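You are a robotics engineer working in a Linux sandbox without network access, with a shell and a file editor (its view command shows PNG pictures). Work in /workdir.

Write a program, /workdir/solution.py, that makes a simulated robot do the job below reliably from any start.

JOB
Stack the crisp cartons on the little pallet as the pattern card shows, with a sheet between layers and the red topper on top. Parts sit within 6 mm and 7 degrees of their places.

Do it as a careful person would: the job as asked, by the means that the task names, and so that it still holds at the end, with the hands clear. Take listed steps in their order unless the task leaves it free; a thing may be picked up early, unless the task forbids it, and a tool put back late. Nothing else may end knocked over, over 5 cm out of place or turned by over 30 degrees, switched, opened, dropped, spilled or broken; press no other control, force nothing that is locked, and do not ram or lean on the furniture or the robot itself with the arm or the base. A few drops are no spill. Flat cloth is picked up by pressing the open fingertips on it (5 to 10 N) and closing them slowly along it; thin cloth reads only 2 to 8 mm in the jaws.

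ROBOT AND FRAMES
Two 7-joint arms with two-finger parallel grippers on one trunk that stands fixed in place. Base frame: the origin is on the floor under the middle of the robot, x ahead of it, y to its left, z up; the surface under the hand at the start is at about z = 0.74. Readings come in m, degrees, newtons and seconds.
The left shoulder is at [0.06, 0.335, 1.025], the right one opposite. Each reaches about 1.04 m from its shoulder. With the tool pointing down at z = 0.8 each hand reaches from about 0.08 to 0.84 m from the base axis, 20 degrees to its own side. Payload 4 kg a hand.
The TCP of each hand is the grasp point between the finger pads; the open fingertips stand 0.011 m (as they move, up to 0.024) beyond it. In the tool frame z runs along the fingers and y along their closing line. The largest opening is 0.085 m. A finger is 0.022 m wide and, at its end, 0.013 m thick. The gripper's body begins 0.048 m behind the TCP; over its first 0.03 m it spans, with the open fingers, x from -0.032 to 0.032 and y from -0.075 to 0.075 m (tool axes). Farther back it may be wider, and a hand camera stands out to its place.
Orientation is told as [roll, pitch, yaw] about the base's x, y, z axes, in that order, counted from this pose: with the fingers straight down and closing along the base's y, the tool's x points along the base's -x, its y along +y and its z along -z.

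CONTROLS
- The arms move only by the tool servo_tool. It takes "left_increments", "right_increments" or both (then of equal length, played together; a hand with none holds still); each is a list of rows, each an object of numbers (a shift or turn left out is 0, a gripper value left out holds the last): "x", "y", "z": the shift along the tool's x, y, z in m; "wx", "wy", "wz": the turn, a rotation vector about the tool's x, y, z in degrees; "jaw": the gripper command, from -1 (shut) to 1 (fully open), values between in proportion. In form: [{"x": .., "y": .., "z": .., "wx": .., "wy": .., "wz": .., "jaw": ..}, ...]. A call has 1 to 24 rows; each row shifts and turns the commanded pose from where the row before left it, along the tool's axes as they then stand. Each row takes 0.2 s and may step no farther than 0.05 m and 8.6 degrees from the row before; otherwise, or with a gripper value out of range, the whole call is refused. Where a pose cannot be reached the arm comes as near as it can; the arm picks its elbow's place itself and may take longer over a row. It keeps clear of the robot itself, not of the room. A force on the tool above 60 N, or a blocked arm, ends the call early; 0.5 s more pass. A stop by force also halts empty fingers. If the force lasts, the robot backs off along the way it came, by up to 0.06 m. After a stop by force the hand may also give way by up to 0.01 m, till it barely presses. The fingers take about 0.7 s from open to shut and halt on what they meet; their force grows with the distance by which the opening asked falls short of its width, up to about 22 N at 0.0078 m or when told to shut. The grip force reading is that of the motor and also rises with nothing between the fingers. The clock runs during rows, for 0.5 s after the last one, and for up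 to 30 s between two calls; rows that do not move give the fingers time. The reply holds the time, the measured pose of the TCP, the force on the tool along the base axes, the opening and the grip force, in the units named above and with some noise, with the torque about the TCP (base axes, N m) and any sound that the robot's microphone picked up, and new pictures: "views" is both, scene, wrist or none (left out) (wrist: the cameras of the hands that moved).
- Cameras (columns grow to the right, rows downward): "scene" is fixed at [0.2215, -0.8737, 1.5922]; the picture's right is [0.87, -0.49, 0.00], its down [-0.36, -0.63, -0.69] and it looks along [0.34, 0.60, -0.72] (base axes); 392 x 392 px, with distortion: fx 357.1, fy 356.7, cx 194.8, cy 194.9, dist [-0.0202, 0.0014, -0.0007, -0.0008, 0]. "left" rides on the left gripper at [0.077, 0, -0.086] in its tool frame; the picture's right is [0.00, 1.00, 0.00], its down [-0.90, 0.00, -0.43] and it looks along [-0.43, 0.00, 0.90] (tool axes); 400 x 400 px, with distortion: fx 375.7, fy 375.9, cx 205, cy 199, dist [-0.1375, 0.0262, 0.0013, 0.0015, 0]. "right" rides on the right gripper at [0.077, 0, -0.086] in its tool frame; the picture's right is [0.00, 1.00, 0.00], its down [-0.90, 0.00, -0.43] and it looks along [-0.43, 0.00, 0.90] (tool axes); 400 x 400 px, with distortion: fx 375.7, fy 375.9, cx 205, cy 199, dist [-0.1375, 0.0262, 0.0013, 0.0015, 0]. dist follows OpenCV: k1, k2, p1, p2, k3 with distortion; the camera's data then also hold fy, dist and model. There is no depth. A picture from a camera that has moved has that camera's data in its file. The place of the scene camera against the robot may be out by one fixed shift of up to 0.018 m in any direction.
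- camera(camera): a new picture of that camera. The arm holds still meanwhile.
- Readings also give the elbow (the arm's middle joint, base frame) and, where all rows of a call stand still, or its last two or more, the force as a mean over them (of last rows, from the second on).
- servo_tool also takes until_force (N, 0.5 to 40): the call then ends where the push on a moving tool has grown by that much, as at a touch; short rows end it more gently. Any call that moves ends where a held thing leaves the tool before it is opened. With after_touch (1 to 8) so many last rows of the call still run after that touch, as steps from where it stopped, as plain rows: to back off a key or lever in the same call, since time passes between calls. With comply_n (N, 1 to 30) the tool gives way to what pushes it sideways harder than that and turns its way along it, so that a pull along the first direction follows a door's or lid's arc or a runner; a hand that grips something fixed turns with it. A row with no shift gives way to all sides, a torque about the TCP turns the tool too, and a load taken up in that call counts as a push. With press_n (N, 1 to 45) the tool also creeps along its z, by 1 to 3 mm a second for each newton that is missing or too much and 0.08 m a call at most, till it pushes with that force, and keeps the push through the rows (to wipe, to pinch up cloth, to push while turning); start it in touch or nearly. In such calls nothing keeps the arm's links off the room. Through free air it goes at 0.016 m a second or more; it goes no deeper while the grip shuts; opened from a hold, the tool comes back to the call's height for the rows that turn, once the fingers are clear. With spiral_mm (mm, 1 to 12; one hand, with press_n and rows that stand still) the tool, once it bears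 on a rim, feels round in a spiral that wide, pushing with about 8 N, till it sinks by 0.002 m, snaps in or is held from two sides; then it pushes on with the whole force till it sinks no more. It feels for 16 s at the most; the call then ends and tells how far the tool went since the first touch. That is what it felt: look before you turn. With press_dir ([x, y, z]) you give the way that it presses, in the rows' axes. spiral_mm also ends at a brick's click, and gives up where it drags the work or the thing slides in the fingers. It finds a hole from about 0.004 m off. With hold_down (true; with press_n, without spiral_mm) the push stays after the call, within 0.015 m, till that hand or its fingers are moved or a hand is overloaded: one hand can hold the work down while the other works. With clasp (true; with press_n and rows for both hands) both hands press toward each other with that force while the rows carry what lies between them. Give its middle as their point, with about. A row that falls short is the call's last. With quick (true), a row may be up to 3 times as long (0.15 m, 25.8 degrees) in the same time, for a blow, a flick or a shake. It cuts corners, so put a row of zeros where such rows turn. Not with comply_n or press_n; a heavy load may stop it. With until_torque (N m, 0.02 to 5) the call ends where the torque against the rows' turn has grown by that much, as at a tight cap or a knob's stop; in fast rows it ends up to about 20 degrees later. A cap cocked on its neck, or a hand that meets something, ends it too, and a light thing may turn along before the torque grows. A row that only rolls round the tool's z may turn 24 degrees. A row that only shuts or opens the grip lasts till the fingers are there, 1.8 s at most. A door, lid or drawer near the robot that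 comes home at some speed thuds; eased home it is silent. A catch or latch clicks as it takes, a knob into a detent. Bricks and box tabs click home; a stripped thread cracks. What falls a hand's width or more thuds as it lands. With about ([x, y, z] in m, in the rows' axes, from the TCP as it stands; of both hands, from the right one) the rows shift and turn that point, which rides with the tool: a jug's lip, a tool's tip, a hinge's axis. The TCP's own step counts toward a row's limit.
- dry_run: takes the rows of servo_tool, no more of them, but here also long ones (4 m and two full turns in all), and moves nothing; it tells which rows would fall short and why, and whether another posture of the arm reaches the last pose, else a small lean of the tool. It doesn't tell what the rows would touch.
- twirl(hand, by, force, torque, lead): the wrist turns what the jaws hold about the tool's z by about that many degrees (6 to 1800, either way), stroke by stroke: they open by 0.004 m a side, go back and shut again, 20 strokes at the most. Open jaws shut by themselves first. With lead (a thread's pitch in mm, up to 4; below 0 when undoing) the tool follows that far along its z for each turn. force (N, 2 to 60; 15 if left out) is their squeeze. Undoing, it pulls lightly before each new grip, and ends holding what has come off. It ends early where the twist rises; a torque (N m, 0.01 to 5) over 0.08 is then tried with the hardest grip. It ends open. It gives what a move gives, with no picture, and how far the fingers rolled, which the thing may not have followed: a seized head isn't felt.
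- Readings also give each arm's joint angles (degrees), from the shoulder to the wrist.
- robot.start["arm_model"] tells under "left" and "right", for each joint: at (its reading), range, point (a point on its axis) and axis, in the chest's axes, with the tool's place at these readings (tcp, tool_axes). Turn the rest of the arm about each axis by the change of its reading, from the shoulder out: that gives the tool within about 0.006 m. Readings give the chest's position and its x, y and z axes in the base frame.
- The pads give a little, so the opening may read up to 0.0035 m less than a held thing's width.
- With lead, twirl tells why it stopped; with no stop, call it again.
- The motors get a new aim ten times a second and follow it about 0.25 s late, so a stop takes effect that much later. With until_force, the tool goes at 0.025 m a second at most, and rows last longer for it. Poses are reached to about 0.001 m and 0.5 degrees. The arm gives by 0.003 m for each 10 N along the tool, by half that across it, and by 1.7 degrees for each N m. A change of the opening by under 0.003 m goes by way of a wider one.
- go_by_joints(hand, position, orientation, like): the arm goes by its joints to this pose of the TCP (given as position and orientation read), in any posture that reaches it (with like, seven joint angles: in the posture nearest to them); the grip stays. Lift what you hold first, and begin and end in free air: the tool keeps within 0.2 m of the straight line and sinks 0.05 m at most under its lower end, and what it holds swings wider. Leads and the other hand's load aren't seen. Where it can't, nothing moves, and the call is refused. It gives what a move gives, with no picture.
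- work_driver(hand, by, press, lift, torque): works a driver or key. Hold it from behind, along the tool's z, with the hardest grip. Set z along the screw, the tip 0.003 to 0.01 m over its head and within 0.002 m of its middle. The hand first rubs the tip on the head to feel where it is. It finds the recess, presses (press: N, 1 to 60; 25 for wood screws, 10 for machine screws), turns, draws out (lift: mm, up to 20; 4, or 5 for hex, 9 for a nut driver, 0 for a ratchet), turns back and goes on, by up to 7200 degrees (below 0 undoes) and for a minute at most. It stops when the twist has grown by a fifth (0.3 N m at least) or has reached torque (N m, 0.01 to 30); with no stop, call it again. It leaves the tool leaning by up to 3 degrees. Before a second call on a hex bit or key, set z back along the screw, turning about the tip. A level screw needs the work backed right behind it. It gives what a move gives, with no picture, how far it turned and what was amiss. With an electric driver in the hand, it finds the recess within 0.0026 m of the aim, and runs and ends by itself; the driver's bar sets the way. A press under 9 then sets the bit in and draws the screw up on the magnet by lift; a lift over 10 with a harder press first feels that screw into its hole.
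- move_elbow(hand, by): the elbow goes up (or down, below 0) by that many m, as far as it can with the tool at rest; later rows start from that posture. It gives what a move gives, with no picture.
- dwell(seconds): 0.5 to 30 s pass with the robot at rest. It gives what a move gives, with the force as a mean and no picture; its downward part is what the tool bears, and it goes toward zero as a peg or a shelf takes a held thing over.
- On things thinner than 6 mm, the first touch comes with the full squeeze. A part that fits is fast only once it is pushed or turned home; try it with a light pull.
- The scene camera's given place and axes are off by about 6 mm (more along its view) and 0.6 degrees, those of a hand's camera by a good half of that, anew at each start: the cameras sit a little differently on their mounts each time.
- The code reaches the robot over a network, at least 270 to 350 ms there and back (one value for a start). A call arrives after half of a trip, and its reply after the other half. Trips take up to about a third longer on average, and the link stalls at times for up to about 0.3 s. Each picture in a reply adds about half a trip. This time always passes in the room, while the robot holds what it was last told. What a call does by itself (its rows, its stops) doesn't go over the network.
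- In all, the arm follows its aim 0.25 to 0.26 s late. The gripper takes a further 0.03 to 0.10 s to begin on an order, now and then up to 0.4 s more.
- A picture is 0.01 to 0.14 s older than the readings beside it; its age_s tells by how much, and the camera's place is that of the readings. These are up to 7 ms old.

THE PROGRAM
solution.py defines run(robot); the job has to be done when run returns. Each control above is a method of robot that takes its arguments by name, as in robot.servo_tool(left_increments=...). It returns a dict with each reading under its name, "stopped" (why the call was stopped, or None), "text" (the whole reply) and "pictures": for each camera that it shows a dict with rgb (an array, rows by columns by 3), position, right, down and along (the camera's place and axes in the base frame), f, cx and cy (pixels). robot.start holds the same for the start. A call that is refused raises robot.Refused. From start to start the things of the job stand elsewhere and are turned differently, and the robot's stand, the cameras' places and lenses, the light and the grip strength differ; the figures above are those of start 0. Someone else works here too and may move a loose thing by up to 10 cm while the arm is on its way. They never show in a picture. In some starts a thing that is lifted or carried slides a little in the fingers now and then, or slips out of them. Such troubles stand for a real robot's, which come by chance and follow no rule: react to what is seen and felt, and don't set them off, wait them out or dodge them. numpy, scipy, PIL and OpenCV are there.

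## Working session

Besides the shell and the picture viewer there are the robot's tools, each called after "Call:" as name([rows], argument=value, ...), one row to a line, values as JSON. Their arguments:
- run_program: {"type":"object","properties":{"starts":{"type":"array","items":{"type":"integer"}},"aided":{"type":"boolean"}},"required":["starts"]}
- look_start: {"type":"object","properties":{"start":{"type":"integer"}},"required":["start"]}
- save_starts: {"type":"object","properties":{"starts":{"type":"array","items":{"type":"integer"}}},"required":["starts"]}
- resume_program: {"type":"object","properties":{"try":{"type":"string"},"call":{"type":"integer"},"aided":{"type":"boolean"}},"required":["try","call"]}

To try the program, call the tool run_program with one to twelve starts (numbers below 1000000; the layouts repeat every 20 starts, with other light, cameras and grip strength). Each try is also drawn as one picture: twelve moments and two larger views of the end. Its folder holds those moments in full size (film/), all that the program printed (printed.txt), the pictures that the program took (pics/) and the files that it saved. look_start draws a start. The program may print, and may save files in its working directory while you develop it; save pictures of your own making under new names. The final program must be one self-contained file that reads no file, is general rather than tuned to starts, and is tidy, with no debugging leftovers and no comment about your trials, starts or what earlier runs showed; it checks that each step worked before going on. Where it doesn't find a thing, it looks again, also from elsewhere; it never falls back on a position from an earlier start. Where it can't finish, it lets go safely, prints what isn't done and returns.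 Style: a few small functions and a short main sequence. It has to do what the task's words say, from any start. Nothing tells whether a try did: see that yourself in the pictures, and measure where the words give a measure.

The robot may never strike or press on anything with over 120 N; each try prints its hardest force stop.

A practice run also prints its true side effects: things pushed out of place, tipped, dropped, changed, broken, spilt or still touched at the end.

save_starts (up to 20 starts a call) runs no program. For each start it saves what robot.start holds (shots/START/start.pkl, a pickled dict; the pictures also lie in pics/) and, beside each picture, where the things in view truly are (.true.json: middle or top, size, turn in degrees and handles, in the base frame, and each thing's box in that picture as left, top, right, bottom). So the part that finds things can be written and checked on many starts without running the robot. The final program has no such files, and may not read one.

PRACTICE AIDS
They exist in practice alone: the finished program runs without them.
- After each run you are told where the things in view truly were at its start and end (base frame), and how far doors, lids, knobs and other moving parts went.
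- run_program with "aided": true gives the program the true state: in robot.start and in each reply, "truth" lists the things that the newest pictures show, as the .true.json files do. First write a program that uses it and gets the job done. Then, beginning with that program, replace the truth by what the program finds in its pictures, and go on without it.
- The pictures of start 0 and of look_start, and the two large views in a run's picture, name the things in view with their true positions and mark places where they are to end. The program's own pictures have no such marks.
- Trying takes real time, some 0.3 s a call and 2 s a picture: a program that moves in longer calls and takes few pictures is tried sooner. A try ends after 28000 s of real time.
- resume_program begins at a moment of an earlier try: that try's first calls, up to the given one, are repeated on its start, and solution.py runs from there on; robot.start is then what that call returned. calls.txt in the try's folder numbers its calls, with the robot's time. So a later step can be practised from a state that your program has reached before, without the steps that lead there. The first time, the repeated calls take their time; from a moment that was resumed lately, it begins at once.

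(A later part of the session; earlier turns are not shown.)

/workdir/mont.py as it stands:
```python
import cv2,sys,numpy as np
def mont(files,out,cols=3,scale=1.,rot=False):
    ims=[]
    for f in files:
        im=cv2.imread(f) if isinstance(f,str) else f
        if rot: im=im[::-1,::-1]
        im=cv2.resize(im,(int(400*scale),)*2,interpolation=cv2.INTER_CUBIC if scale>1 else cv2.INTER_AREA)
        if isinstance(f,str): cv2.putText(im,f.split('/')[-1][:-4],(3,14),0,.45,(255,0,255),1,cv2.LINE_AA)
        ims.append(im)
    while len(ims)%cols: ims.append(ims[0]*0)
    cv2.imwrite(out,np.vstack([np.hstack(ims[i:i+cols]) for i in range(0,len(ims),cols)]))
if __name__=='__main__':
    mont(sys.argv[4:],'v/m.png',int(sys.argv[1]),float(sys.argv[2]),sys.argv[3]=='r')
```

View /workdir/v/m.png

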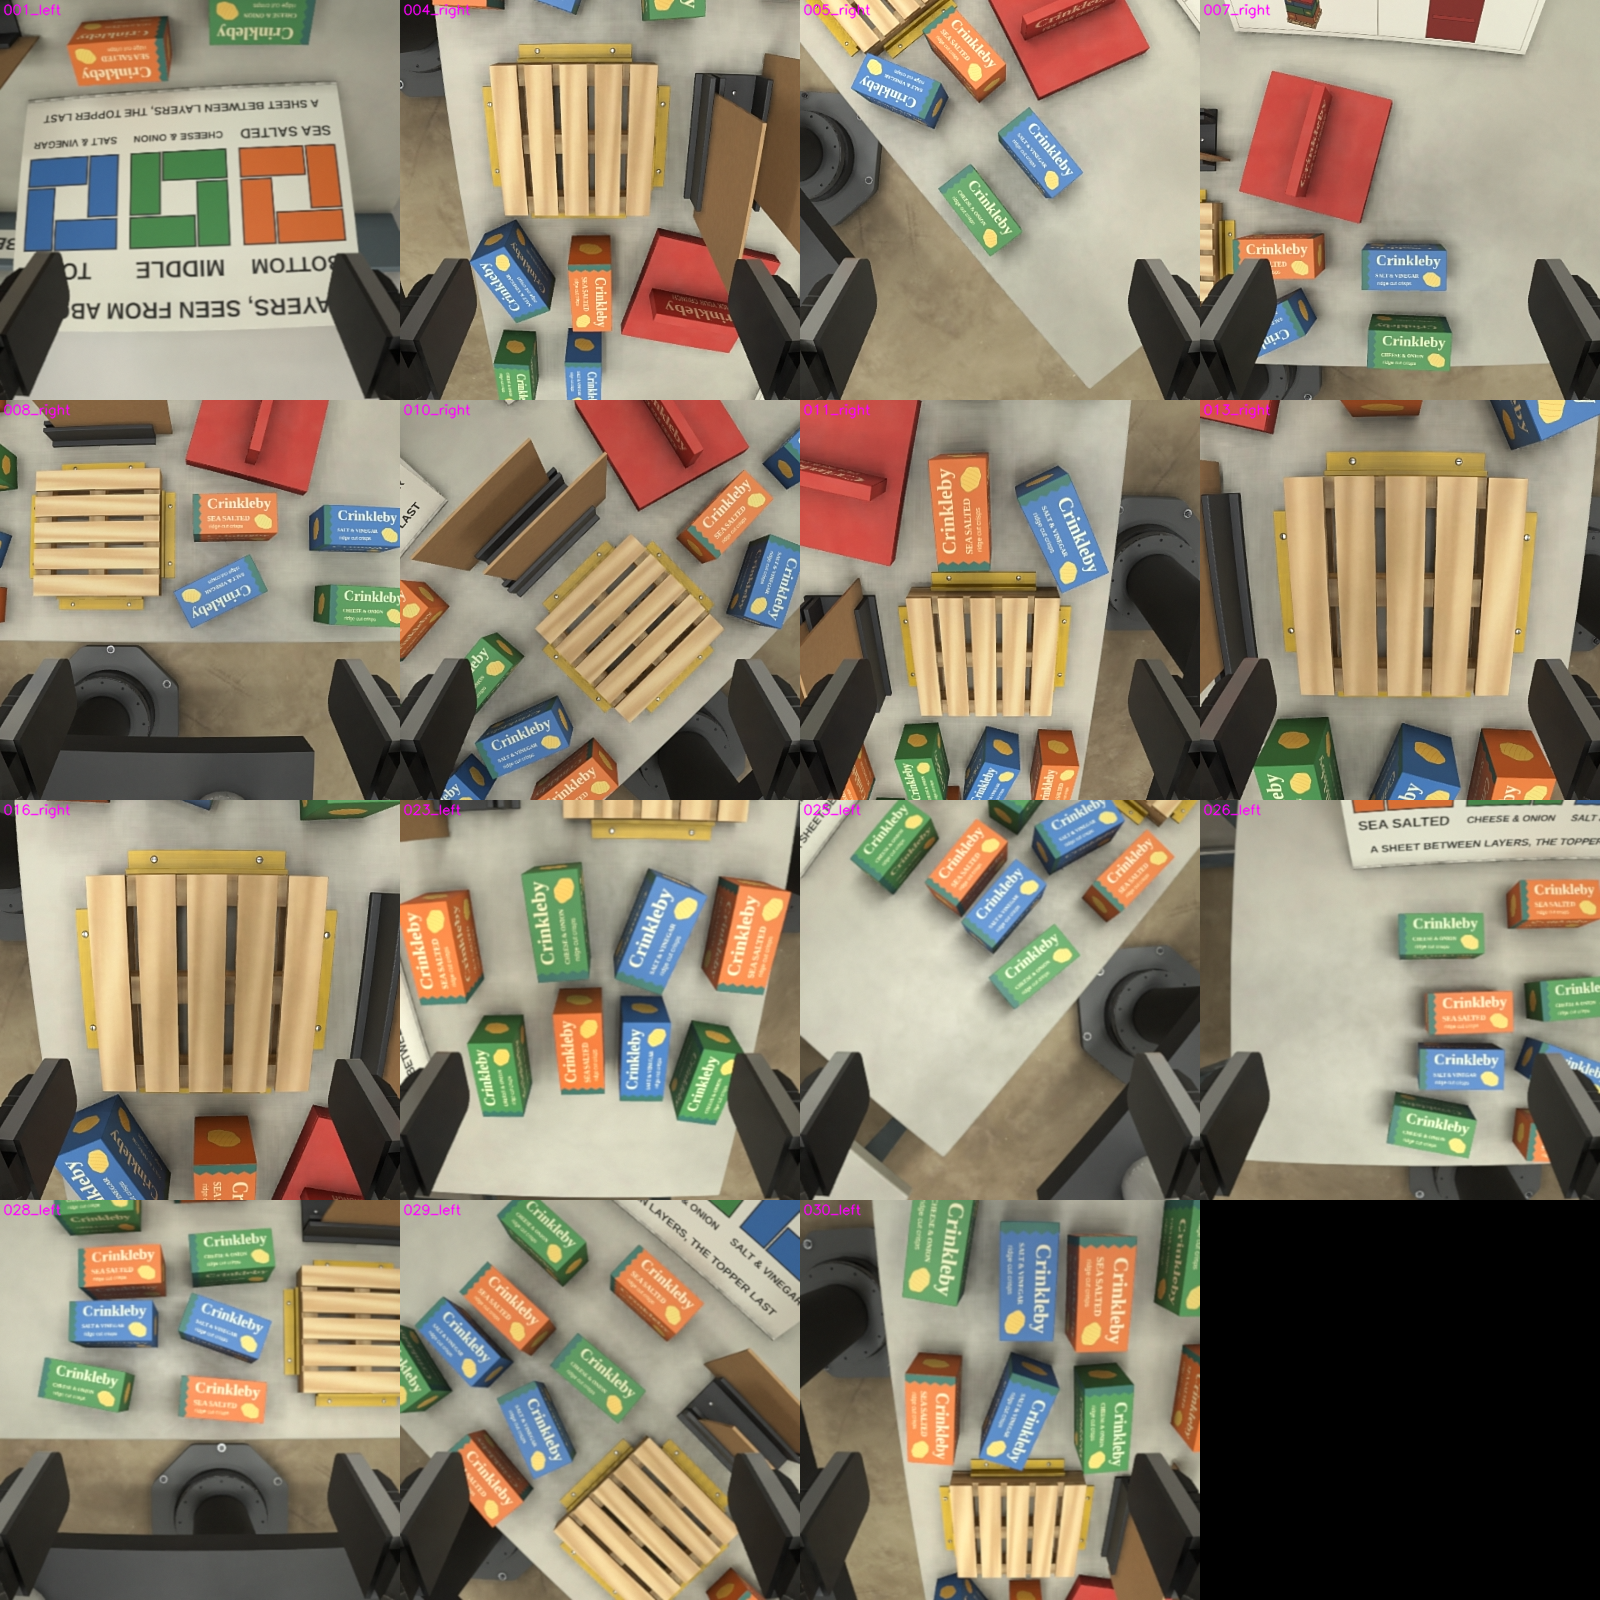

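Call:
run_program(starts=[22,44,67,89,112,139], aided=true)

```text
start 22: the program ran to its end; ended at 80 s after 25 calls; force stops 0; side effects: none; picture: runs/007_start22/film.png
truly, at the start (base frame, m): orange crisp carton middle [0.387, 0.147, 0.773], turned -86.0 degrees; orange crisp carton middle [0.464, -0.266, 0.773], turned -99.0 degrees; orange crisp carton middle [0.558, 0.263, 0.773], turned -91.0 degrees; orange crisp carton middle [0.688, 0.111, 0.773], turned -99.0 degrees; tier sheet middle [0.615, -0.08, 0.825], turned -90.0 degrees; green crisp carton middle [0.382, 0.296, 0.773], turned -96.0 degrees; green crisp carton middle [0.597, 0.115, 0.773], turned -109.0 degrees; green crisp carton middle [0.664, 0.269, 0.773], turned -63.0 degrees; tier sheet middle [0.675, -0.04, 0.825], turned -90.0 degrees; blue crisp carton middle [0.473, 0.124, 0.773], turned -81.0 degrees; blue crisp carton middle [0.371, -0.253, 0.773], turned -88.0 degrees; blue crisp carton middle [0.464, 0.335, 0.773], turned -103.0 degrees; blue crisp carton middle [0.475, -0.419, 0.773], turned -80.0 degrees; display topper middle [0.642, -0.31, 0.775], turned -62.0 degrees; display pallet middle [0.47, -0.06, 0.756], turned -90.0 degrees; pattern card middle [0.9, 0.331, 0.873], turned -88.0 degrees
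truly, at the end (base frame, m): orange crisp carton middle [0.387, 0.147, 0.773], turned -86.0 degrees; orange crisp carton middle [0.464, -0.266, 0.773], turned -99.0 degrees; orange crisp carton middle [0.558, 0.263, 0.773], turned -91.0 degrees; orange crisp carton middle [0.688, 0.111, 0.773], turned -99.0 degrees; tier sheet middle [0.615, -0.08, 0.825], turned -90.0 degrees; green crisp carton middle [0.382, 0.296, 0.773], turned -96.0 degrees; green crisp carton middle [0.597, 0.115, 0.773], turned -109.0 degrees; green crisp carton middle [0.37, -0.414, 0.773], turned -89.0 degrees; green crisp carton middle [0.664, 0.269, 0.773], turned -63.0 degrees; tier sheet middle [0.675, -0.04, 0.825], turned -90.0 degrees; blue crisp carton middle [0.473, 0.124, 0.773], turned -81.0 degrees; blue crisp carton middle [0.371, -0.253, 0.773], turned -88.0 degrees; blue crisp carton middle [0.464, 0.335, 0.773], turned -103.0 degrees; blue crisp carton middle [0.475, -0.419, 0.773], turned -80.0 degrees; display topper middle [0.642, -0.31, 0.775], turned -62.0 degrees
 right [  0.381  -0.543   1.15    0.     25.    230.   ] [ 2.8 -2.3 -3.6] [-0.   0.   0.3] None [-43.5, 11.1, 11.9, 81.0, -26.4, 94.7, 105.0]
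s right [ 4.2e-01 -2.0e-01  1.0e+00  0.0e+00  0.0e+00  2.4e+02] [-1.2  0.8 -0.3] [ 0.21 -0.24 -0.  ] None [-31.3, 34.5, -81.0, 99.4, 35.0, 77.0, 3.4]
s right [ 4.2e-01 -2.0e-01  1.0e+00  0.0e+00  0.0e+00  2.4e+02] [ 0.7  0.6 -0.5] [-0.2   0.46  0.3 ] None [-30.3, 35.0, -80.3, 98.4, 35.1, 78.0, 3.7]
s right [ 4.2e-01 -2.0e-01  1.0e+00  0.0e+00  0.0e+00  2.4e+02] [ 0.6 -0.9  0.7] [ 0.09 -0.05 -0.3 ] None [-31.2, 34.6, -80.7, 98.9, 35.0, 77.4, 3.5]
s right [ 4.2e-01 -2.0e-01  1.0e+00  0.0e+00  0.0e+00  2.4e+02] [-0.1  0.2 -0.5] [ 0.05  0.09 -0.3 ] None [-31.0, 34.6, -80.6, 99.0, 35.0, 77.2, 3.3]
real 75.8343141078949

start 44: the program ran to its end; ended at 69 s after 23 calls; force stops 0; side effects: none; picture: runs/007_start44/film.png
truly, at the start (base frame, m): orange crisp carton middle [0.299, 0.028, 0.773], turned -89.0 degrees; orange crisp carton middle [0.378, -0.357, 0.773], turned -78.0 degrees; orange crisp carton middle [0.454, 0.161, 0.773], turned -73.0 degrees; orange crisp carton middle [0.564, 0.025, 0.773], turned -82.0 degrees; tier sheet middle [0.515, -0.18, 0.825], turned -90.0 degrees; green crisp carton middle [0.279, 0.202, 0.773], turned -88.0 degrees; green crisp carton middle [0.48, 0.017, 0.773], turned -92.0 degrees; green crisp carton middle [0.286, -0.504, 0.773], turned -102.0 degrees; green crisp carton middle [0.567, 0.205, 0.773], turned -73.0 degrees; tier sheet middle [0.575, -0.14, 0.825], turned -90.0 degrees; blue crisp carton middle [0.385, 0.014, 0.773], turned -85.0 degrees; blue crisp carton middle [0.282, -0.352, 0.773], turned -72.0 degrees; blue crisp carton middle [0.366, 0.206, 0.773], turned -81.0 degrees; blue crisp carton middle [0.378, -0.485, 0.773], turned -88.0 degrees; display topper middle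 [0.529, -0.465, 0.775], turned -95.0 degrees; display pallet middle [0.37, -0.16, 0.756], turned -90.0 degrees
truly, at the end (base frame, m): orange crisp carton middle [0.299, 0.028, 0.773], turned -89.0 degrees; orange crisp carton middle [0.378, -0.357, 0.773], turned -78.0 degrees; orange crisp carton middle [0.454, 0.161, 0.773], turned -73.0 degrees; orange crisp carton middle [0.564, 0.025, 0.773], turned -82.0 degrees; tier sheet middle [0.515, -0.18, 0.825], turned -90.0 degrees; green crisp carton middle [0.279, 0.202, 0.773], turned -88.0 degrees; green crisp carton middle [0.48, 0.017, 0.773], turned -92.0 degrees; green crisp carton middle [0.286, -0.504, 0.773], turned -102.0 degrees; green crisp carton middle [0.567, 0.205, 0.773], turned -73.0 degrees; tier sheet middle [0.575, -0.14, 0.825], turned -90.0 degrees; blue crisp carton middle [0.385, 0.014, 0.773], turned -85.0 degrees; blue crisp carton middle [0.282, -0.352, 0.773], turned -72.0 degrees; blue crisp carton middle [0.366, 0.206, 0.773], turned -81.0 degrees; blue crisp carton middle [0.378, -0.485, 0.773], turned -88.0 degrees; display topper middle [0.529, -0.465, 0.775], turned -95.0 degrees
 right [  0.381  -0.543   1.15    0.     25.    230.   ] [ 2.5 -4.5 -1.4] [ 0.02 -0.13  0.36] None [-68.2, 12.6, -19.5, 79.6, -20.7, 92.5, 99.1]
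 right [  0.53  -0.5    1.15   0.    25.   180.  ] [-3.1  5.4  3.2] [-0.09 -0.1  -0.14] None [-38.9, 8.8, -15.3, 83.0, -8.3, 65.6, 25.9]
s right [ 4.2e-01 -2.0e-01  1.0e+00  0.0e+00  0.0e+00  2.4e+02] [-1.  -2.3 -0.8] [ 0.14  0.04 -0.3 ] None [-120.6, -20.4, -122.0, 99.8, -18.4, 70.1, 63.2]
s right [ 4.2e-01 -2.0e-01  1.0e+00  0.0e+00  0.0e+00  2.4e+02] [0.9 0.8 0.7] [0.14 0.04 0.4 ] None [-120.6, -20.6, -122.2, 99.0, -18.5, 70.6, 63.5]
s right [ 4.2e-01 -2.0e-01  1.0e+00  0.0e+00  0.0e+00  2.4e+02] [0.6 0.6 0.3] [ 0.09 -0.05 -0.1 ] None [-120.5, -20.6, -122.0, 99.2, -18.6, 70.5, 63.1]
s right [ 4.2e-01 -2.0e-01  1.0e+00  0.0e+00  0.0e+00  2.4e+02] [-0.7 -0.4 -0.1] [ 0.14  0.04 -0.1 ] None [-120.4, -20.5, -121.8, 99.4, -18.5, 70.4, 63.1]
 right [  0.32  -0.62   1.12   0.     0.   140.  ] [3.7 9.2 0.3] [-0.2  -0.09  1.8 ] None [-175.6, -31.2, -86.8, 80.8, -31.8, 99.2, 45.3]
 left [5.200e-01 5.000e-03 1.055e+00 0.000e+00 0.000e+00 9.000e+01] [-3.6  3.3 -5.3] [0.1 0.2 0. ] None [28.4, 36.6, -14.5, 55.1, 8.6, 89.3, 49.7]
 left [  0.381   0.283   1.15    0.     25.    130.   ] [ 3.1 -5.1  0.7] [ 0.1  -0.27  0.13] None [-8.8, -9.8, 2.1, 101.5, -21.9, 76.2, 63.8]
real 66.26998901367188

start 67: the program ran to its end; ended at 66 s after 23 calls; force stops 0; side effects: none; picture: runs/007_start67/film.png
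truly, at the start (base frame, m): orange crisp carton middle [0.327, -0.024, 0.773], turned -95.0 degrees; orange crisp carton middle [0.416, -0.395, 0.773], turned -96.0 degrees; orange crisp carton middle [0.513, 0.126, 0.773], turned -79.0 degrees; orange crisp carton middle [0.622, -0.009, 0.773], turned -85.0 degrees; tier sheet middle [0.565, -0.23, 0.825], turned -90.0 degrees; green crisp carton middle [0.327, 0.106, 0.773], turned -137.0 degrees; green crisp carton middle [0.523, -0.011, 0.773], turned 112.0 degrees; green crisp carton middle [0.349, -0.551, 0.773], turned -95.0 degrees; green crisp carton middle [0.622, 0.158, 0.773], turned -67.0 degrees; tier sheet middle [0.625, -0.19, 0.825], turned -90.0 degrees; blue crisp carton middle [0.424, -0.024, 0.773], turned -96.0 degrees; blue crisp carton middle [0.33, -0.4, 0.773], turned -80.0 degrees; blue crisp carton middle [0.427, 0.136, 0.773], turned -93.0 degrees; blue crisp carton middle [0.432, -0.522, 0.773], turned -84.0 degrees; display topper middle [0.577, -0.49, 0.775], turned -82.0 degrees; display pallet middle [0.42, -0.21, 0.756], turned -90.0 degrees
truly, at the end (base frame, m): orange crisp carton middle [0.327, -0.024, 0.773], turned -95.0 degrees; orange crisp carton middle [0.416, -0.395, 0.773], turned -96.0 degrees; orange crisp carton middle [0.513, 0.126, 0.773], turned -79.0 degrees; orange crisp carton middle [0.622, -0.009, 0.773], turned -85.0 degrees; tier sheet middle [0.565, -0.23, 0.825], turned -90.0 degrees; green crisp carton middle [0.327, 0.106, 0.773], turned -137.0 degrees; green crisp carton middle [0.523, -0.011, 0.773], turned 112.0 degrees; green crisp carton middle [0.349, -0.551, 0.773], turned -95.0 degrees; green crisp carton middle [0.622, 0.158, 0.773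], turned -67.0 degrees; tier sheet middle [0.625, -0.19, 0.825], turned -90.0 degrees; blue crisp carton middle [0.424, -0.024, 0.773], turned -96.0 degrees; blue crisp carton middle [0.33, -0.4, 0.773], turned -80.0 degrees; blue crisp carton middle [0.427, 0.136, 0.773], turned -93.0 degrees; blue crisp carton middle [0.432, -0.522, 0.773], turned -84.0 degrees; display topper middle [0.577, -0.49, 0.775], turned -82.0 degrees
s right [ 4.2e-01 -2.0e-01  1.0e+00  0.0e+00  0.0e+00  2.4e+02] [-0.3  0.5  0.8] [ 0.12 -0.19 -0.4 ] None [-128.5, -17.0, -134.7, 99.6, -13.0, 68.5, 56.9]
s right [ 4.2e-01 -2.0e-01  1.0e+00  0.0e+00  0.0e+00  2.4e+02] [ 0.2  0.  -0.1] [-0.45  0.03  0.3 ] None [-128.6, -17.4, -134.7, 99.3, -12.8, 68.8, 57.5]
s right [ 4.2e-01 -2.0e-01  1.0e+00  0.0e+00  0.0e+00  2.4e+02] [ 0.1 -0.3 -0.2] [ 0.04 -0.14  0.2 ] None [-128.8, -17.2, -134.7, 99.6, -13.1, 68.5, 57.8]
s right [ 4.2e-01 -2.0e-01  1.0e+00  0.0e+00  0.0e+00  2.4e+02] [ 0.1 -0.1  0. ] [ 0.04 -0.14 -0.3 ] None [-128.7, -17.2, -134.6, 99.6, -13.1, 68.5, 57.4]
 right [  0.32  -0.62   1.12   0.     0.   140.  ] [ 3.3 10.5 -2.5] [-0.19  0.41  3.1 ] None [-175.5, -27.9, -92.4, 81.2, -27.7, 96.5, 42.3]
real 65.58218669891357

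start 89: the program ran to its end; ended at 65 s after 23 calls; force stops 0; side effects: none; picture: runs/007_start89/film.png
truly, at the start (base frame, m): orange crisp carton middle [0.342, 0.074, 0.773], turned -97.0 degrees; orange crisp carton middle [0.415, -0.287, 0.773], turned -90.0 degrees; orange crisp carton middle [0.494, 0.258, 0.773], turned -94.0 degrees; orange crisp carton middle [0.631, 0.091, 0.773], turned -79.0 degrees; tier sheet middle [0.565, -0.13, 0.825], turned -90.0 degrees; green crisp carton middle [0.348, 0.256, 0.773], turned -87.0 degrees; green crisp carton middle [0.5, 0.099, 0.773], turned -93.0 degrees; green crisp carton middle [0.604, 0.266, 0.773], turned -14.0 degrees; tier sheet middle [0.625, -0.09, 0.825], turned -90.0 degrees; blue crisp carton middle [0.423, 0.08, 0.773], turned -89.0 degrees; blue crisp carton middle [0.318, -0.289, 0.773], turned -96.0 degrees; blue crisp carton middle [0.423, 0.22, 0.773], turned -90.0 degrees; blue crisp carton middle [0.425, -0.473, 0.773], turned -85.0 degrees; display topper middle [0.583, -0.371, 0.775], turned 19.0 degrees; display pallet middle [0.42, -0.11, 0.756], turned -90.0 degrees; pattern card middle [0.789, 0.172, 0.873], turned -92.0 degrees
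truly, at the end (base frame, m): orange crisp carton middle [0.342, 0.074, 0.773], turned -97.0 degrees; orange crisp carton middle [0.415, -0.287, 0.773], turned -90.0 degrees; orange crisp carton middle [0.494, 0.258, 0.773], turned -94.0 degrees; orange crisp carton middle [0.631, 0.091, 0.773], turned -79.0 degrees; tier sheet middle [0.565, -0.13, 0.825], turned -90.0 degrees; green crisp carton middle [0.348, 0.256, 0.773], turned -87.0 degrees; green crisp carton middle [0.5, 0.099, 0.773], turned -93.0 degrees; green crisp carton middle [0.323, -0.487, 0.773], turned -102.0 degrees; green crisp carton middle [0.604, 0.266, 0.773], turned -14.0 degrees; tier sheet middle [0.625, -0.09, 0.825], turned -90.0 degrees; blue crisp carton middle [0.423, 0.08, 0.773], turned -89.0 degrees; blue crisp carton middle [0.318, -0.289, 0.773], turned -96.0 degrees; blue crisp carton middle [0.423, 0.22, 0.773], turned -90.0 degrees; blue crisp carton middle [0.425, -0.473, 0.773], turned -85.0 degrees; display topper middle [0.583, -0.371, 0.775], turned 19.0 degrees
 left [ 0.32  0.55  1.12  0.    0.   90.  ] [-1.   1.3 -5.3] [-0.3 -0.4  0.1] None [-47.0, 3.8, -6.4, 89.9, 0.0, 86.2, 130.5]
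s right [ 4.2e-01 -2.0e-01  1.0e+00  0.0e+00  0.0e+00  2.4e+02] [-0.7 -0.3  2.3] [-0.05 -0.09 -0.1 ] None [-31.5, 35.4, -82.4, 98.9, 36.0, 78.4, 2.4]
s right [ 4.2e-01 -2.0e-01  1.0e+00  0.0e+00  0.0e+00  2.4e+02] [ 0.  -0.2 -1.1] [-0.11  0.41  0.5 ] None [-30.8, 36.1, -82.0, 98.7, 36.2, 78.6, 2.7]
s right [ 4.2e-01 -2.0e-01  1.0e+00  0.0e+00  0.0e+00  2.4e+02] [ 0.8 -0.2  0.7] [-0.06 -0.31 -0.2 ] None [-31.2, 35.5, -82.1, 99.0, 36.2, 78.0, 2.2]
s right [ 4.2e-01 -2.0e-01  1.0e+00  0.0e+00  0.0e+00  2.4e+02] [-0.2  0.  -0.8] [-0.07  0.27 -0.1 ] None [-31.0, 35.8, -81.9, 98.8, 36.1, 78.3, 2.2]
real 63.6185884475708

start 112: the program ran to its end; ended at 67 s after 23 calls; force stops 0; side effects: none; picture: runs/007_start112/film.png
truly, at the start (base frame, m): orange crisp carton middle [0.282, 0.028, 0.773], turned -72.0 degrees; orange crisp carton middle [0.378, -0.361, 0.773], turned -83.0 degrees; orange crisp carton middle [0.44, 0.19, 0.773], turned -91.0 degrees; orange crisp carton middle [0.577, 0.043, 0.773], turned 20.0 degrees; tier sheet middle [0.515, -0.18, 0.825], turned -90.0 degrees; green crisp carton middle [0.27, 0.171, 0.773], turned -85.0 degrees; green crisp carton middle [0.462, 0.005, 0.773], turned -72.0 degrees; green crisp carton middle [0.567, 0.148, 0.773], turned 7.0 degrees; tier sheet middle [0.575, -0.14, 0.825], turned -90.0 degrees; blue crisp carton middle [0.371, 0.035, 0.773], turned -83.0 degrees; blue crisp carton middle [0.274, -0.361, 0.773], turned -100.0 degrees; blue crisp carton middle [0.36, 0.202, 0.773], turned -101.0 degrees; blue crisp carton middle [0.378, -0.495, 0.773], turned -93.0 degrees; display topper middle [0.543, -0.412, 0.775], turned -122.0 degrees; display pallet middle [0.37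, -0.16, 0.756], turned -90.0 degrees; pattern card middle [0.767, 0.204, 0.873], turned -88.0 degrees
truly, at the end (base frame, m): orange crisp carton middle [0.282, 0.028, 0.773], turned -72.0 degrees; orange crisp carton middle [0.378, -0.361, 0.773], turned -83.0 degrees; orange crisp carton middle [0.44, 0.19, 0.773], turned -91.0 degrees; orange crisp carton middle [0.577, 0.043, 0.773], turned 20.0 degrees; tier sheet middle [0.515, -0.18, 0.825], turned -90.0 degrees; green crisp carton middle [0.27, 0.171, 0.773], turned -85.0 degrees; green crisp carton middle [0.462, 0.005, 0.773], turned -72.0 degrees; green crisp carton middle [0.29, -0.506, 0.773], turned -75.0 degrees; green crisp carton middle [0.567, 0.148, 0.773], turned 7.0 degrees; tier sheet middle [0.575, -0.14, 0.825], turned -90.0 degrees; blue crisp carton middle [0.371, 0.035, 0.773], turned -83.0 degrees; blue crisp carton middle [0.274, -0.361, 0.773], turned -100.0 degrees; blue crisp carton middle [0.36, 0.202, 0.773], turned -101.0 degrees; blue crisp carton middle [0.378, -0.495, 0.773], turned -93.0 degrees; display topper middle [0.543, -0.412, 0.775], turned -122.0 degrees
s right [ 4.2e-01 -2.0e-01  1.0e+00  0.0e+00  0.0e+00  2.4e+02] [0.2 0.  0. ] [ 0.24  0.21 -0.2 ] None [-123.0, -19.6, -125.7, 99.2, -17.1, 70.0, 61.6]
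s right [ 4.2e-01 -2.0e-01  1.0e+00  0.0e+00  0.0e+00  2.4e+02] [ 0.  -0.2 -0.7] [ 0.24  0.21 -0.1 ] None [-123.0, -19.7, -125.7, 99.3, -17.2, 70.0, 61.7]
s right [ 4.2e-01 -2.0e-01  1.0e+00  0.0e+00  0.0e+00  2.4e+02] [-0.9  0.2  0.7] [-0.29 -0.3   0.4 ] None [-122.0, -19.3, -125.4, 99.5, -16.3, 69.6, 61.2]
s right [ 4.2e-01 -2.0e-01  1.0e+00  0.0e+00  0.0e+00  2.4e+02] [ 0.4  0.1 -0.3] [-0.3   0.29 -0.1 ] None [-122.7, -19.9, -125.5, 99.0, -16.8, 70.2, 61.3]
 right [  0.32  -0.62   1.12   0.     0.   140.  ] [ 3.2 10.7 -5.2] [ 0.05 -0.42  2.8 ] None [-175.4, -32.3, -85.4, 81.9, -33.0, 99.3, 47.8]
real 65.41012406349182

start 139: the program ran to its end; ended at 65 s after 23 calls; force stops 0; side effects: none; picture: runs/007_start139/film.png
truly, at the start (base frame, m): orange crisp carton middle [0.334, -0.068, 0.773], turned -59.0 degrees; orange crisp carton middle [0.416, -0.458, 0.773], turned -88.0 degrees; orange crisp carton middle [0.506, 0.067, 0.773], turned -111.0 degrees; orange crisp carton middle [0.612, -0.066, 0.773], turned -95.0 degrees; tier sheet middle [0.565, -0.28, 0.825], turned -90.0 degrees; green crisp carton middle [0.332, 0.076, 0.773], turned -92.0 degrees; green crisp carton middle [0.511, -0.068, 0.773], turned -102.0 degrees; green crisp carton middle [0.35, -0.609, 0.773], turned -96.0 degrees; green crisp carton middle [0.618, 0.071, 0.773], turned -91.0 degrees; tier sheet middle [0.625, -0.24, 0.825], turned -90.0 degrees; blue crisp carton middle [0.423, -0.07, 0.773], turned -89.0 degrees; blue crisp carton middle [0.317, -0.446, 0.773], turned -91.0 degrees; blue crisp carton middle [0.416, 0.12, 0.773], turned -91.0 degrees; blue crisp carton middle [0.432, -0.607, 0.773], turned -82.0 degrees; display topper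 middle [0.606, -0.544, 0.775], turned -92.0 degrees; display pallet middle [0.42, -0.26, 0.756], turned -90.0 degrees
truly, at the end (base frame, m): orange crisp carton middle [0.334, -0.068, 0.773], turned -59.0 degrees; orange crisp carton middle [0.416, -0.458, 0.773], turned -88.0 degrees; orange crisp carton middle [0.506, 0.067, 0.773], turned -111.0 degrees; orange crisp carton middle [0.612, -0.066, 0.773], turned -95.0 degrees; tier sheet middle [0.565, -0.28, 0.825], turned -90.0 degrees; green crisp carton middle [0.332, 0.076, 0.773], turned -92.0 degrees; green crisp carton middle [0.511, -0.068, 0.773], turned -102.0 degrees; green crisp carton middle [0.35, -0.609, 0.773], turned -96.0 degrees; green crisp carton middle [0.618, 0.071, 0.773], turned -91.0 degrees; tier sheet middle [0.625, -0.24, 0.825], turned -90.0 degrees; blue crisp carton middle [0.423, -0.07, 0.773], turned -89.0 degrees; blue crisp carton middle [0.317, -0.446, 0.773], turned -91.0 degrees; blue crisp carton middle [0.416, 0.12, 0.773], turned -91.0 degrees; blue crisp carton middle [0.432, -0.607, 0.773], turned -82.0 degrees; display topper middle [0.606, -0.544, 0.775], turned -92.0 degrees; blue taster pack middle [0.42, 0.78, 0.756], turned 1.0 degrees
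 right [  0.499  -0.139   1.13    0.     25.    135.   ] [-5.7 -0.2 -1.4] [0.01 0.27 0.12] None [-100.4, -47.3, -77.6, 73.4, -34.6, 90.4, -35.9]
s right [ 4.2e-01 -2.0e-01  1.0e+00  0.0e+00  0.0e+00  2.4e+02] [-1.5  0.1 -0.7] [ 0.17 -0.1  -0.1 ] None [-117.2, -22.0, -116.9, 99.7, -20.9, 71.0, 65.6]
s right [ 4.2e-01 -2.0e-01  1.0e+00  0.0e+00  0.0e+00  2.4e+02] [ 0.4 -0.6  0.1] [-0.01  0.58 -0.  ] None [-118.3, -22.8, -117.2, 98.7, -21.2, 72.2, 66.1]
s right [ 4.2e-01 -2.0e-01  1.0e+00  0.0e+00  0.0e+00  2.4e+02] [-0.2 -0.1  0.1] [ 0.02 -0.36  0.1 ] None [-117.1, -22.1, -116.7, 99.6, -20.8, 70.9, 65.6]
s right [ 4.2e-01 -2.0e-01  1.0e+00  0.0e+00  0.0e+00  2.4e+02] [ 0.7 -0.3 -0.1] [0.14 0.04 0.  ] None [-117.9, -22.4, -117.0, 99.1, -21.2, 71.6, 66.1]
 right [  0.32  -0.62   1.12   0.     0.   140.  ] [ 3.5 10.1 -0.7] [-0.14 -0.02  2.8 ] None [-175.5, -30.3, -88.4, 80.9, -30.6, 98.5, 45.1]
 left [  0.381   0.283   1.15    0.     25.    130.   ] [-4.7 -0.6 -2.4] [-0.12  0.14  0.32] None [0.0, -10.9, 10.0, 102.7, -20.3, 75.9, 62.6]
 left [  0.53   0.24   1.15   0.    25.   180.  ] [5. 1. 0.] [ 0.09 -0.3  -0.06] None [6.9, 5.8, -8.4, 86.8, 8.2, 63.1, -17.1]
 left [3.50e-01 6.00e-02 1.15e+00 0.00e+00 2.50e+01 1.80e+02] [-5.3 -0.8  5.3] [ 0.   0.1 -0.2] None [30.2, 0.5, -29.8, 91.3, 22.3, 76.2, -62.9]
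 left [ 5.29e-01 -2.10e-02  1.13e+00  0.00e+00  2.50e+01  2.25e+02] [ 5.1 -1.6 -2.1] [-0.15  0.41  0.18] None [45.0, 42.6, -13.6, 34.7, 34.8, 105.6, -91.6]
real 64.4226450920105
```

```bash
cd /workdir; cat > an1.py <<'E'
import pickle,glob,numpy as np,cv2
from mont import mont
def proj(p,X):
    Xc=(X-p['position'])@np.array([p['right'],p['down'],p['along']]).T
    x,y=Xc[...,0]/Xc[...,2],Xc[...,1]/Xc[...,2]; k1,k2,p1,p2,_=p['dist']; r=x*x+y*y; g=1+k1*r+k2*r*r
    return np.stack([p['f']*(x*g+2*p1*x*y+p2*(r+2*x*x))+p['cx'],p['fy']*(y*g+p1*(r+2*y*y)+2*p2*x*y)+p['cy']],-1)
D=sorted(glob.glob('runs/00[67]_*'))
cards=[];rect=[]
for d in D:
    L=pickle.load(open(d+'/log.pkl','rb'))
    cards.append(L[0][2]['pictures']['left']['rgb'][::-1,::-1,::-1].copy())
    V=[(h,r['pictures'][h],r['truth']) for t,h,r in L[1:] if r['pictures']]
    st={}
    for h in ['left','right']:
        px=np.concatenate([p['rgb'][:250:4,::4].reshape(-1,3) for hh,p,_ in V if hh==h]).astype(float)+1
        sat=1-px.min(1)/px.max(1); g=px[(sat<.3)&(px.max(1)>120)&(px.max(1)<250)]
        w=np.median(g/g.mean(1,keepdims=True),0); print(d[5:],h,'white',w.round(2),end=' ')
        for hh,p,T in V:
            if hh!=h: continue
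            hsv=cv2.cvtColor(np.float32(p['rgb']/w/255),cv2.COLOR_RGB2HSV)
            for t in T:
                n=t['name'].split()[0] if 'display' not in t['name'] else t['name'].split()[1]
                if 'taster' in t['name'] or n in('pattern','leaflet'): continue
                a=np.radians(t['yaw']);R=np.array([[np.cos(a),-np.sin(a),0],[np.sin(a),np.cos(a),0],[0,0,1]])
                u=np.random.uniform(-.4,.4,(200,3))*t['size']; u[:,2]=t['size'][2]/2
                if n=='topper': u[:,2]=-.02
                if n=='tier': u=u[:,[0,2,1]]; u[:,2]=abs(u[:,2])
                q=proj(p,u@R.T+t['centre']).round().astype(int); q=q[(q>0).all(1)&(q[:,0]<399)&(q[:,1]<250)]
                st.setdefault((h,n),[]).append(hsv[q[:,1],q[:,0]])
        for (hh,n),v in st.items():
            v=np.concatenate(v)
            if hh==h and len(v): H=(v[:,0]+30)%360-30; print(n[:3],'%d-%d/%.2f-%.2f'%(*np.percentile(H,[20,70]),*np.percentile(v[:,1],[25,70])),end=' ')
        print()
    if len(rect)<2:
        pal=[t for t in V[7][2] if 'pallet' in t['name']][0]['centre']
        g=np.stack(np.meshgrid(np.arange(-250,250),np.arange(-250,250)),-1)*.0004
        X=np.dstack([pal[0]-g[...,1],pal[1]-g[...,0],g[...,0]*0+.772])
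        im=cv2.remap(V[7][1]['rgb'],proj(V[7][1],X).astype('f4'),None,cv2.INTER_CUBIC); rect.append(im[...,::-1])
        prof=im[:,100:180].mean((1,2)); gr=np.abs(np.gradient(prof)); print([round((i-250)*.4,1) for i in range(2,498) if gr[i]==gr[max(0,i-5):i+6].max() and gr[i]>5])
mont(cards,'v/m.png',4,.7)
cv2.imwrite('v/r.png',np.hstack(rect))
E
python3 an1.py
```

```text
006_start0 left white [1.04 1.03 0.92] ora 19-22/0.42-0.59 tie 28-29/0.44-0.46 gre 116-132/0.24-0.38 blu 215-217/0.33-0.56 pal 33-33/0.31-0.32 
006_start0 right white [1.05 1.03 0.92] ora 20-23/0.40-0.58 tie 27-28/0.42-0.44 gre 123-133/0.27-0.38 blu 213-217/0.37-0.57 top 0-1/0.59-0.61 pal 31-34/0.26-0.33 
[-90.8, -81.6, -54.4, -46.8, -19.2, -11.6, 16.0, 19.6, 23.6, 51.2, 54.0, 58.8, 86.4]
006_start13 left white [1.04 1.04 0.92] ora 22-26/0.29-0.49 tie 27-28/0.44-0.45 gre 124-134/0.23-0.37 blu 216-217/0.32-0.53 pal 34-42/0.18-0.27 
006_start13 right white [1.02 1.05 0.93] ora 19-21/0.32-0.51 tie 27-28/0.43-0.44 gre 129-136/0.23-0.37 blu 216-217/0.36-0.56 top 0-1/0.58-0.60 pal 31-34/0.26-0.33 
[-94.8, -85.2, -57.6, -50.0, -22.0, -14.4, 13.6, 16.8, 21.6, 49.2, 52.0, 57.2, 84.8, 87.6]
007_start112 left white [1.13 1.02 0.85] ora 19-23/0.47-0.64 tie 27-28/0.43-0.45 gre 112-131/0.26-0.40 blu 215-218/0.35-0.56 pal 33-33/0.30-0.32 
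007_start112 right white [1.11 1.03 0.86] ora 19-22/0.44-0.60 tie 25-28/0.15-0.45 gre 119-133/0.26-0.37 blu 213-217/0.37-0.57 top 0-1/0.59-0.62 pal 32-34/0.27-0.34 
007_start139 left white [1.05 1.04 0.91] ora 19-22/0.45-0.63 gre 112-130/0.26-0.40 blu 215-217/0.35-0.56 
007_start139 right white [1.08 1.03 0.89] ora 21-31/0.33-0.54 tie 28-29/0.40-0.42 gre 111-133/0.23-0.38 blu 215-217/0.31-0.56 top 0-1/0.58-0.61 pal 32-35/0.25-0.33 
007_start22 left white [1.11 1.04 0.85] ora 20-24/0.40-0.60 tie 27-29/0.43-0.46 gre 119-132/0.27-0.40 blu 214-217/0.35-0.57 pal 32-36/0.23-0.33 
007_start22 right white [1.08 1.04 0.88] ora 21-25/0.29-0.51 tie 27-28/0.42-0.45 gre 126-134/0.25-0.37 blu 216-217/0.36-0.57 top 0-1/0.59-0.62 pal 32-34/0.26-0.34 
007_start44 left white [1.13 1.03 0.84] ora 19-24/0.44-0.61 tie 28-29/0.45-0.46 gre 109-129/0.24-0.37 blu 215-218/0.33-0.54 pal 33-33/0.31-0.31 
007_start44 right white [1.11 1.03 0.86] ora 19-25/0.37-0.58 tie 27-29/0.42-0.46 gre 128-134/0.26-0.36 blu 213-217/0.35-0.56 top 0-1/0.58-0.61 pal 32-34/0.27-0.34 
007_start67 left white [1.12 1.03 0.85] ora 20-26/0.38-0.59 tie 27-28/0.44-0.45 gre 118-130/0.26-0.37 blu 215-218/0.34-0.55 
007_start67 right white [1.12 1.03 0.85] ora 20-23/0.31-0.52 tie 27-28/0.44-0.45 gre 126-132/0.24-0.37 blu 215-217/0.33-0.54 top 0-1/0.59-0.61 pal 32-36/0.24-0.32 
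007_start89 left white [1.03 1.03 0.94] ora 19-22/0.47-0.63 tie 26-28/0.43-0.45 gre 114-133/0.27-0.41 blu 214-217/0.36-0.57 pal 31-35/0.26-0.31 
007_start89 right white [1.05 1.03 0.93] ora 20-24/0.39-0.60 tie 26-27/0.41-0.43 gre 120-133/0.22-0.37 blu 214-216/0.36-0.57 top 0-0/0.59-0.61 pal 31-34/0.26-0.33 
```

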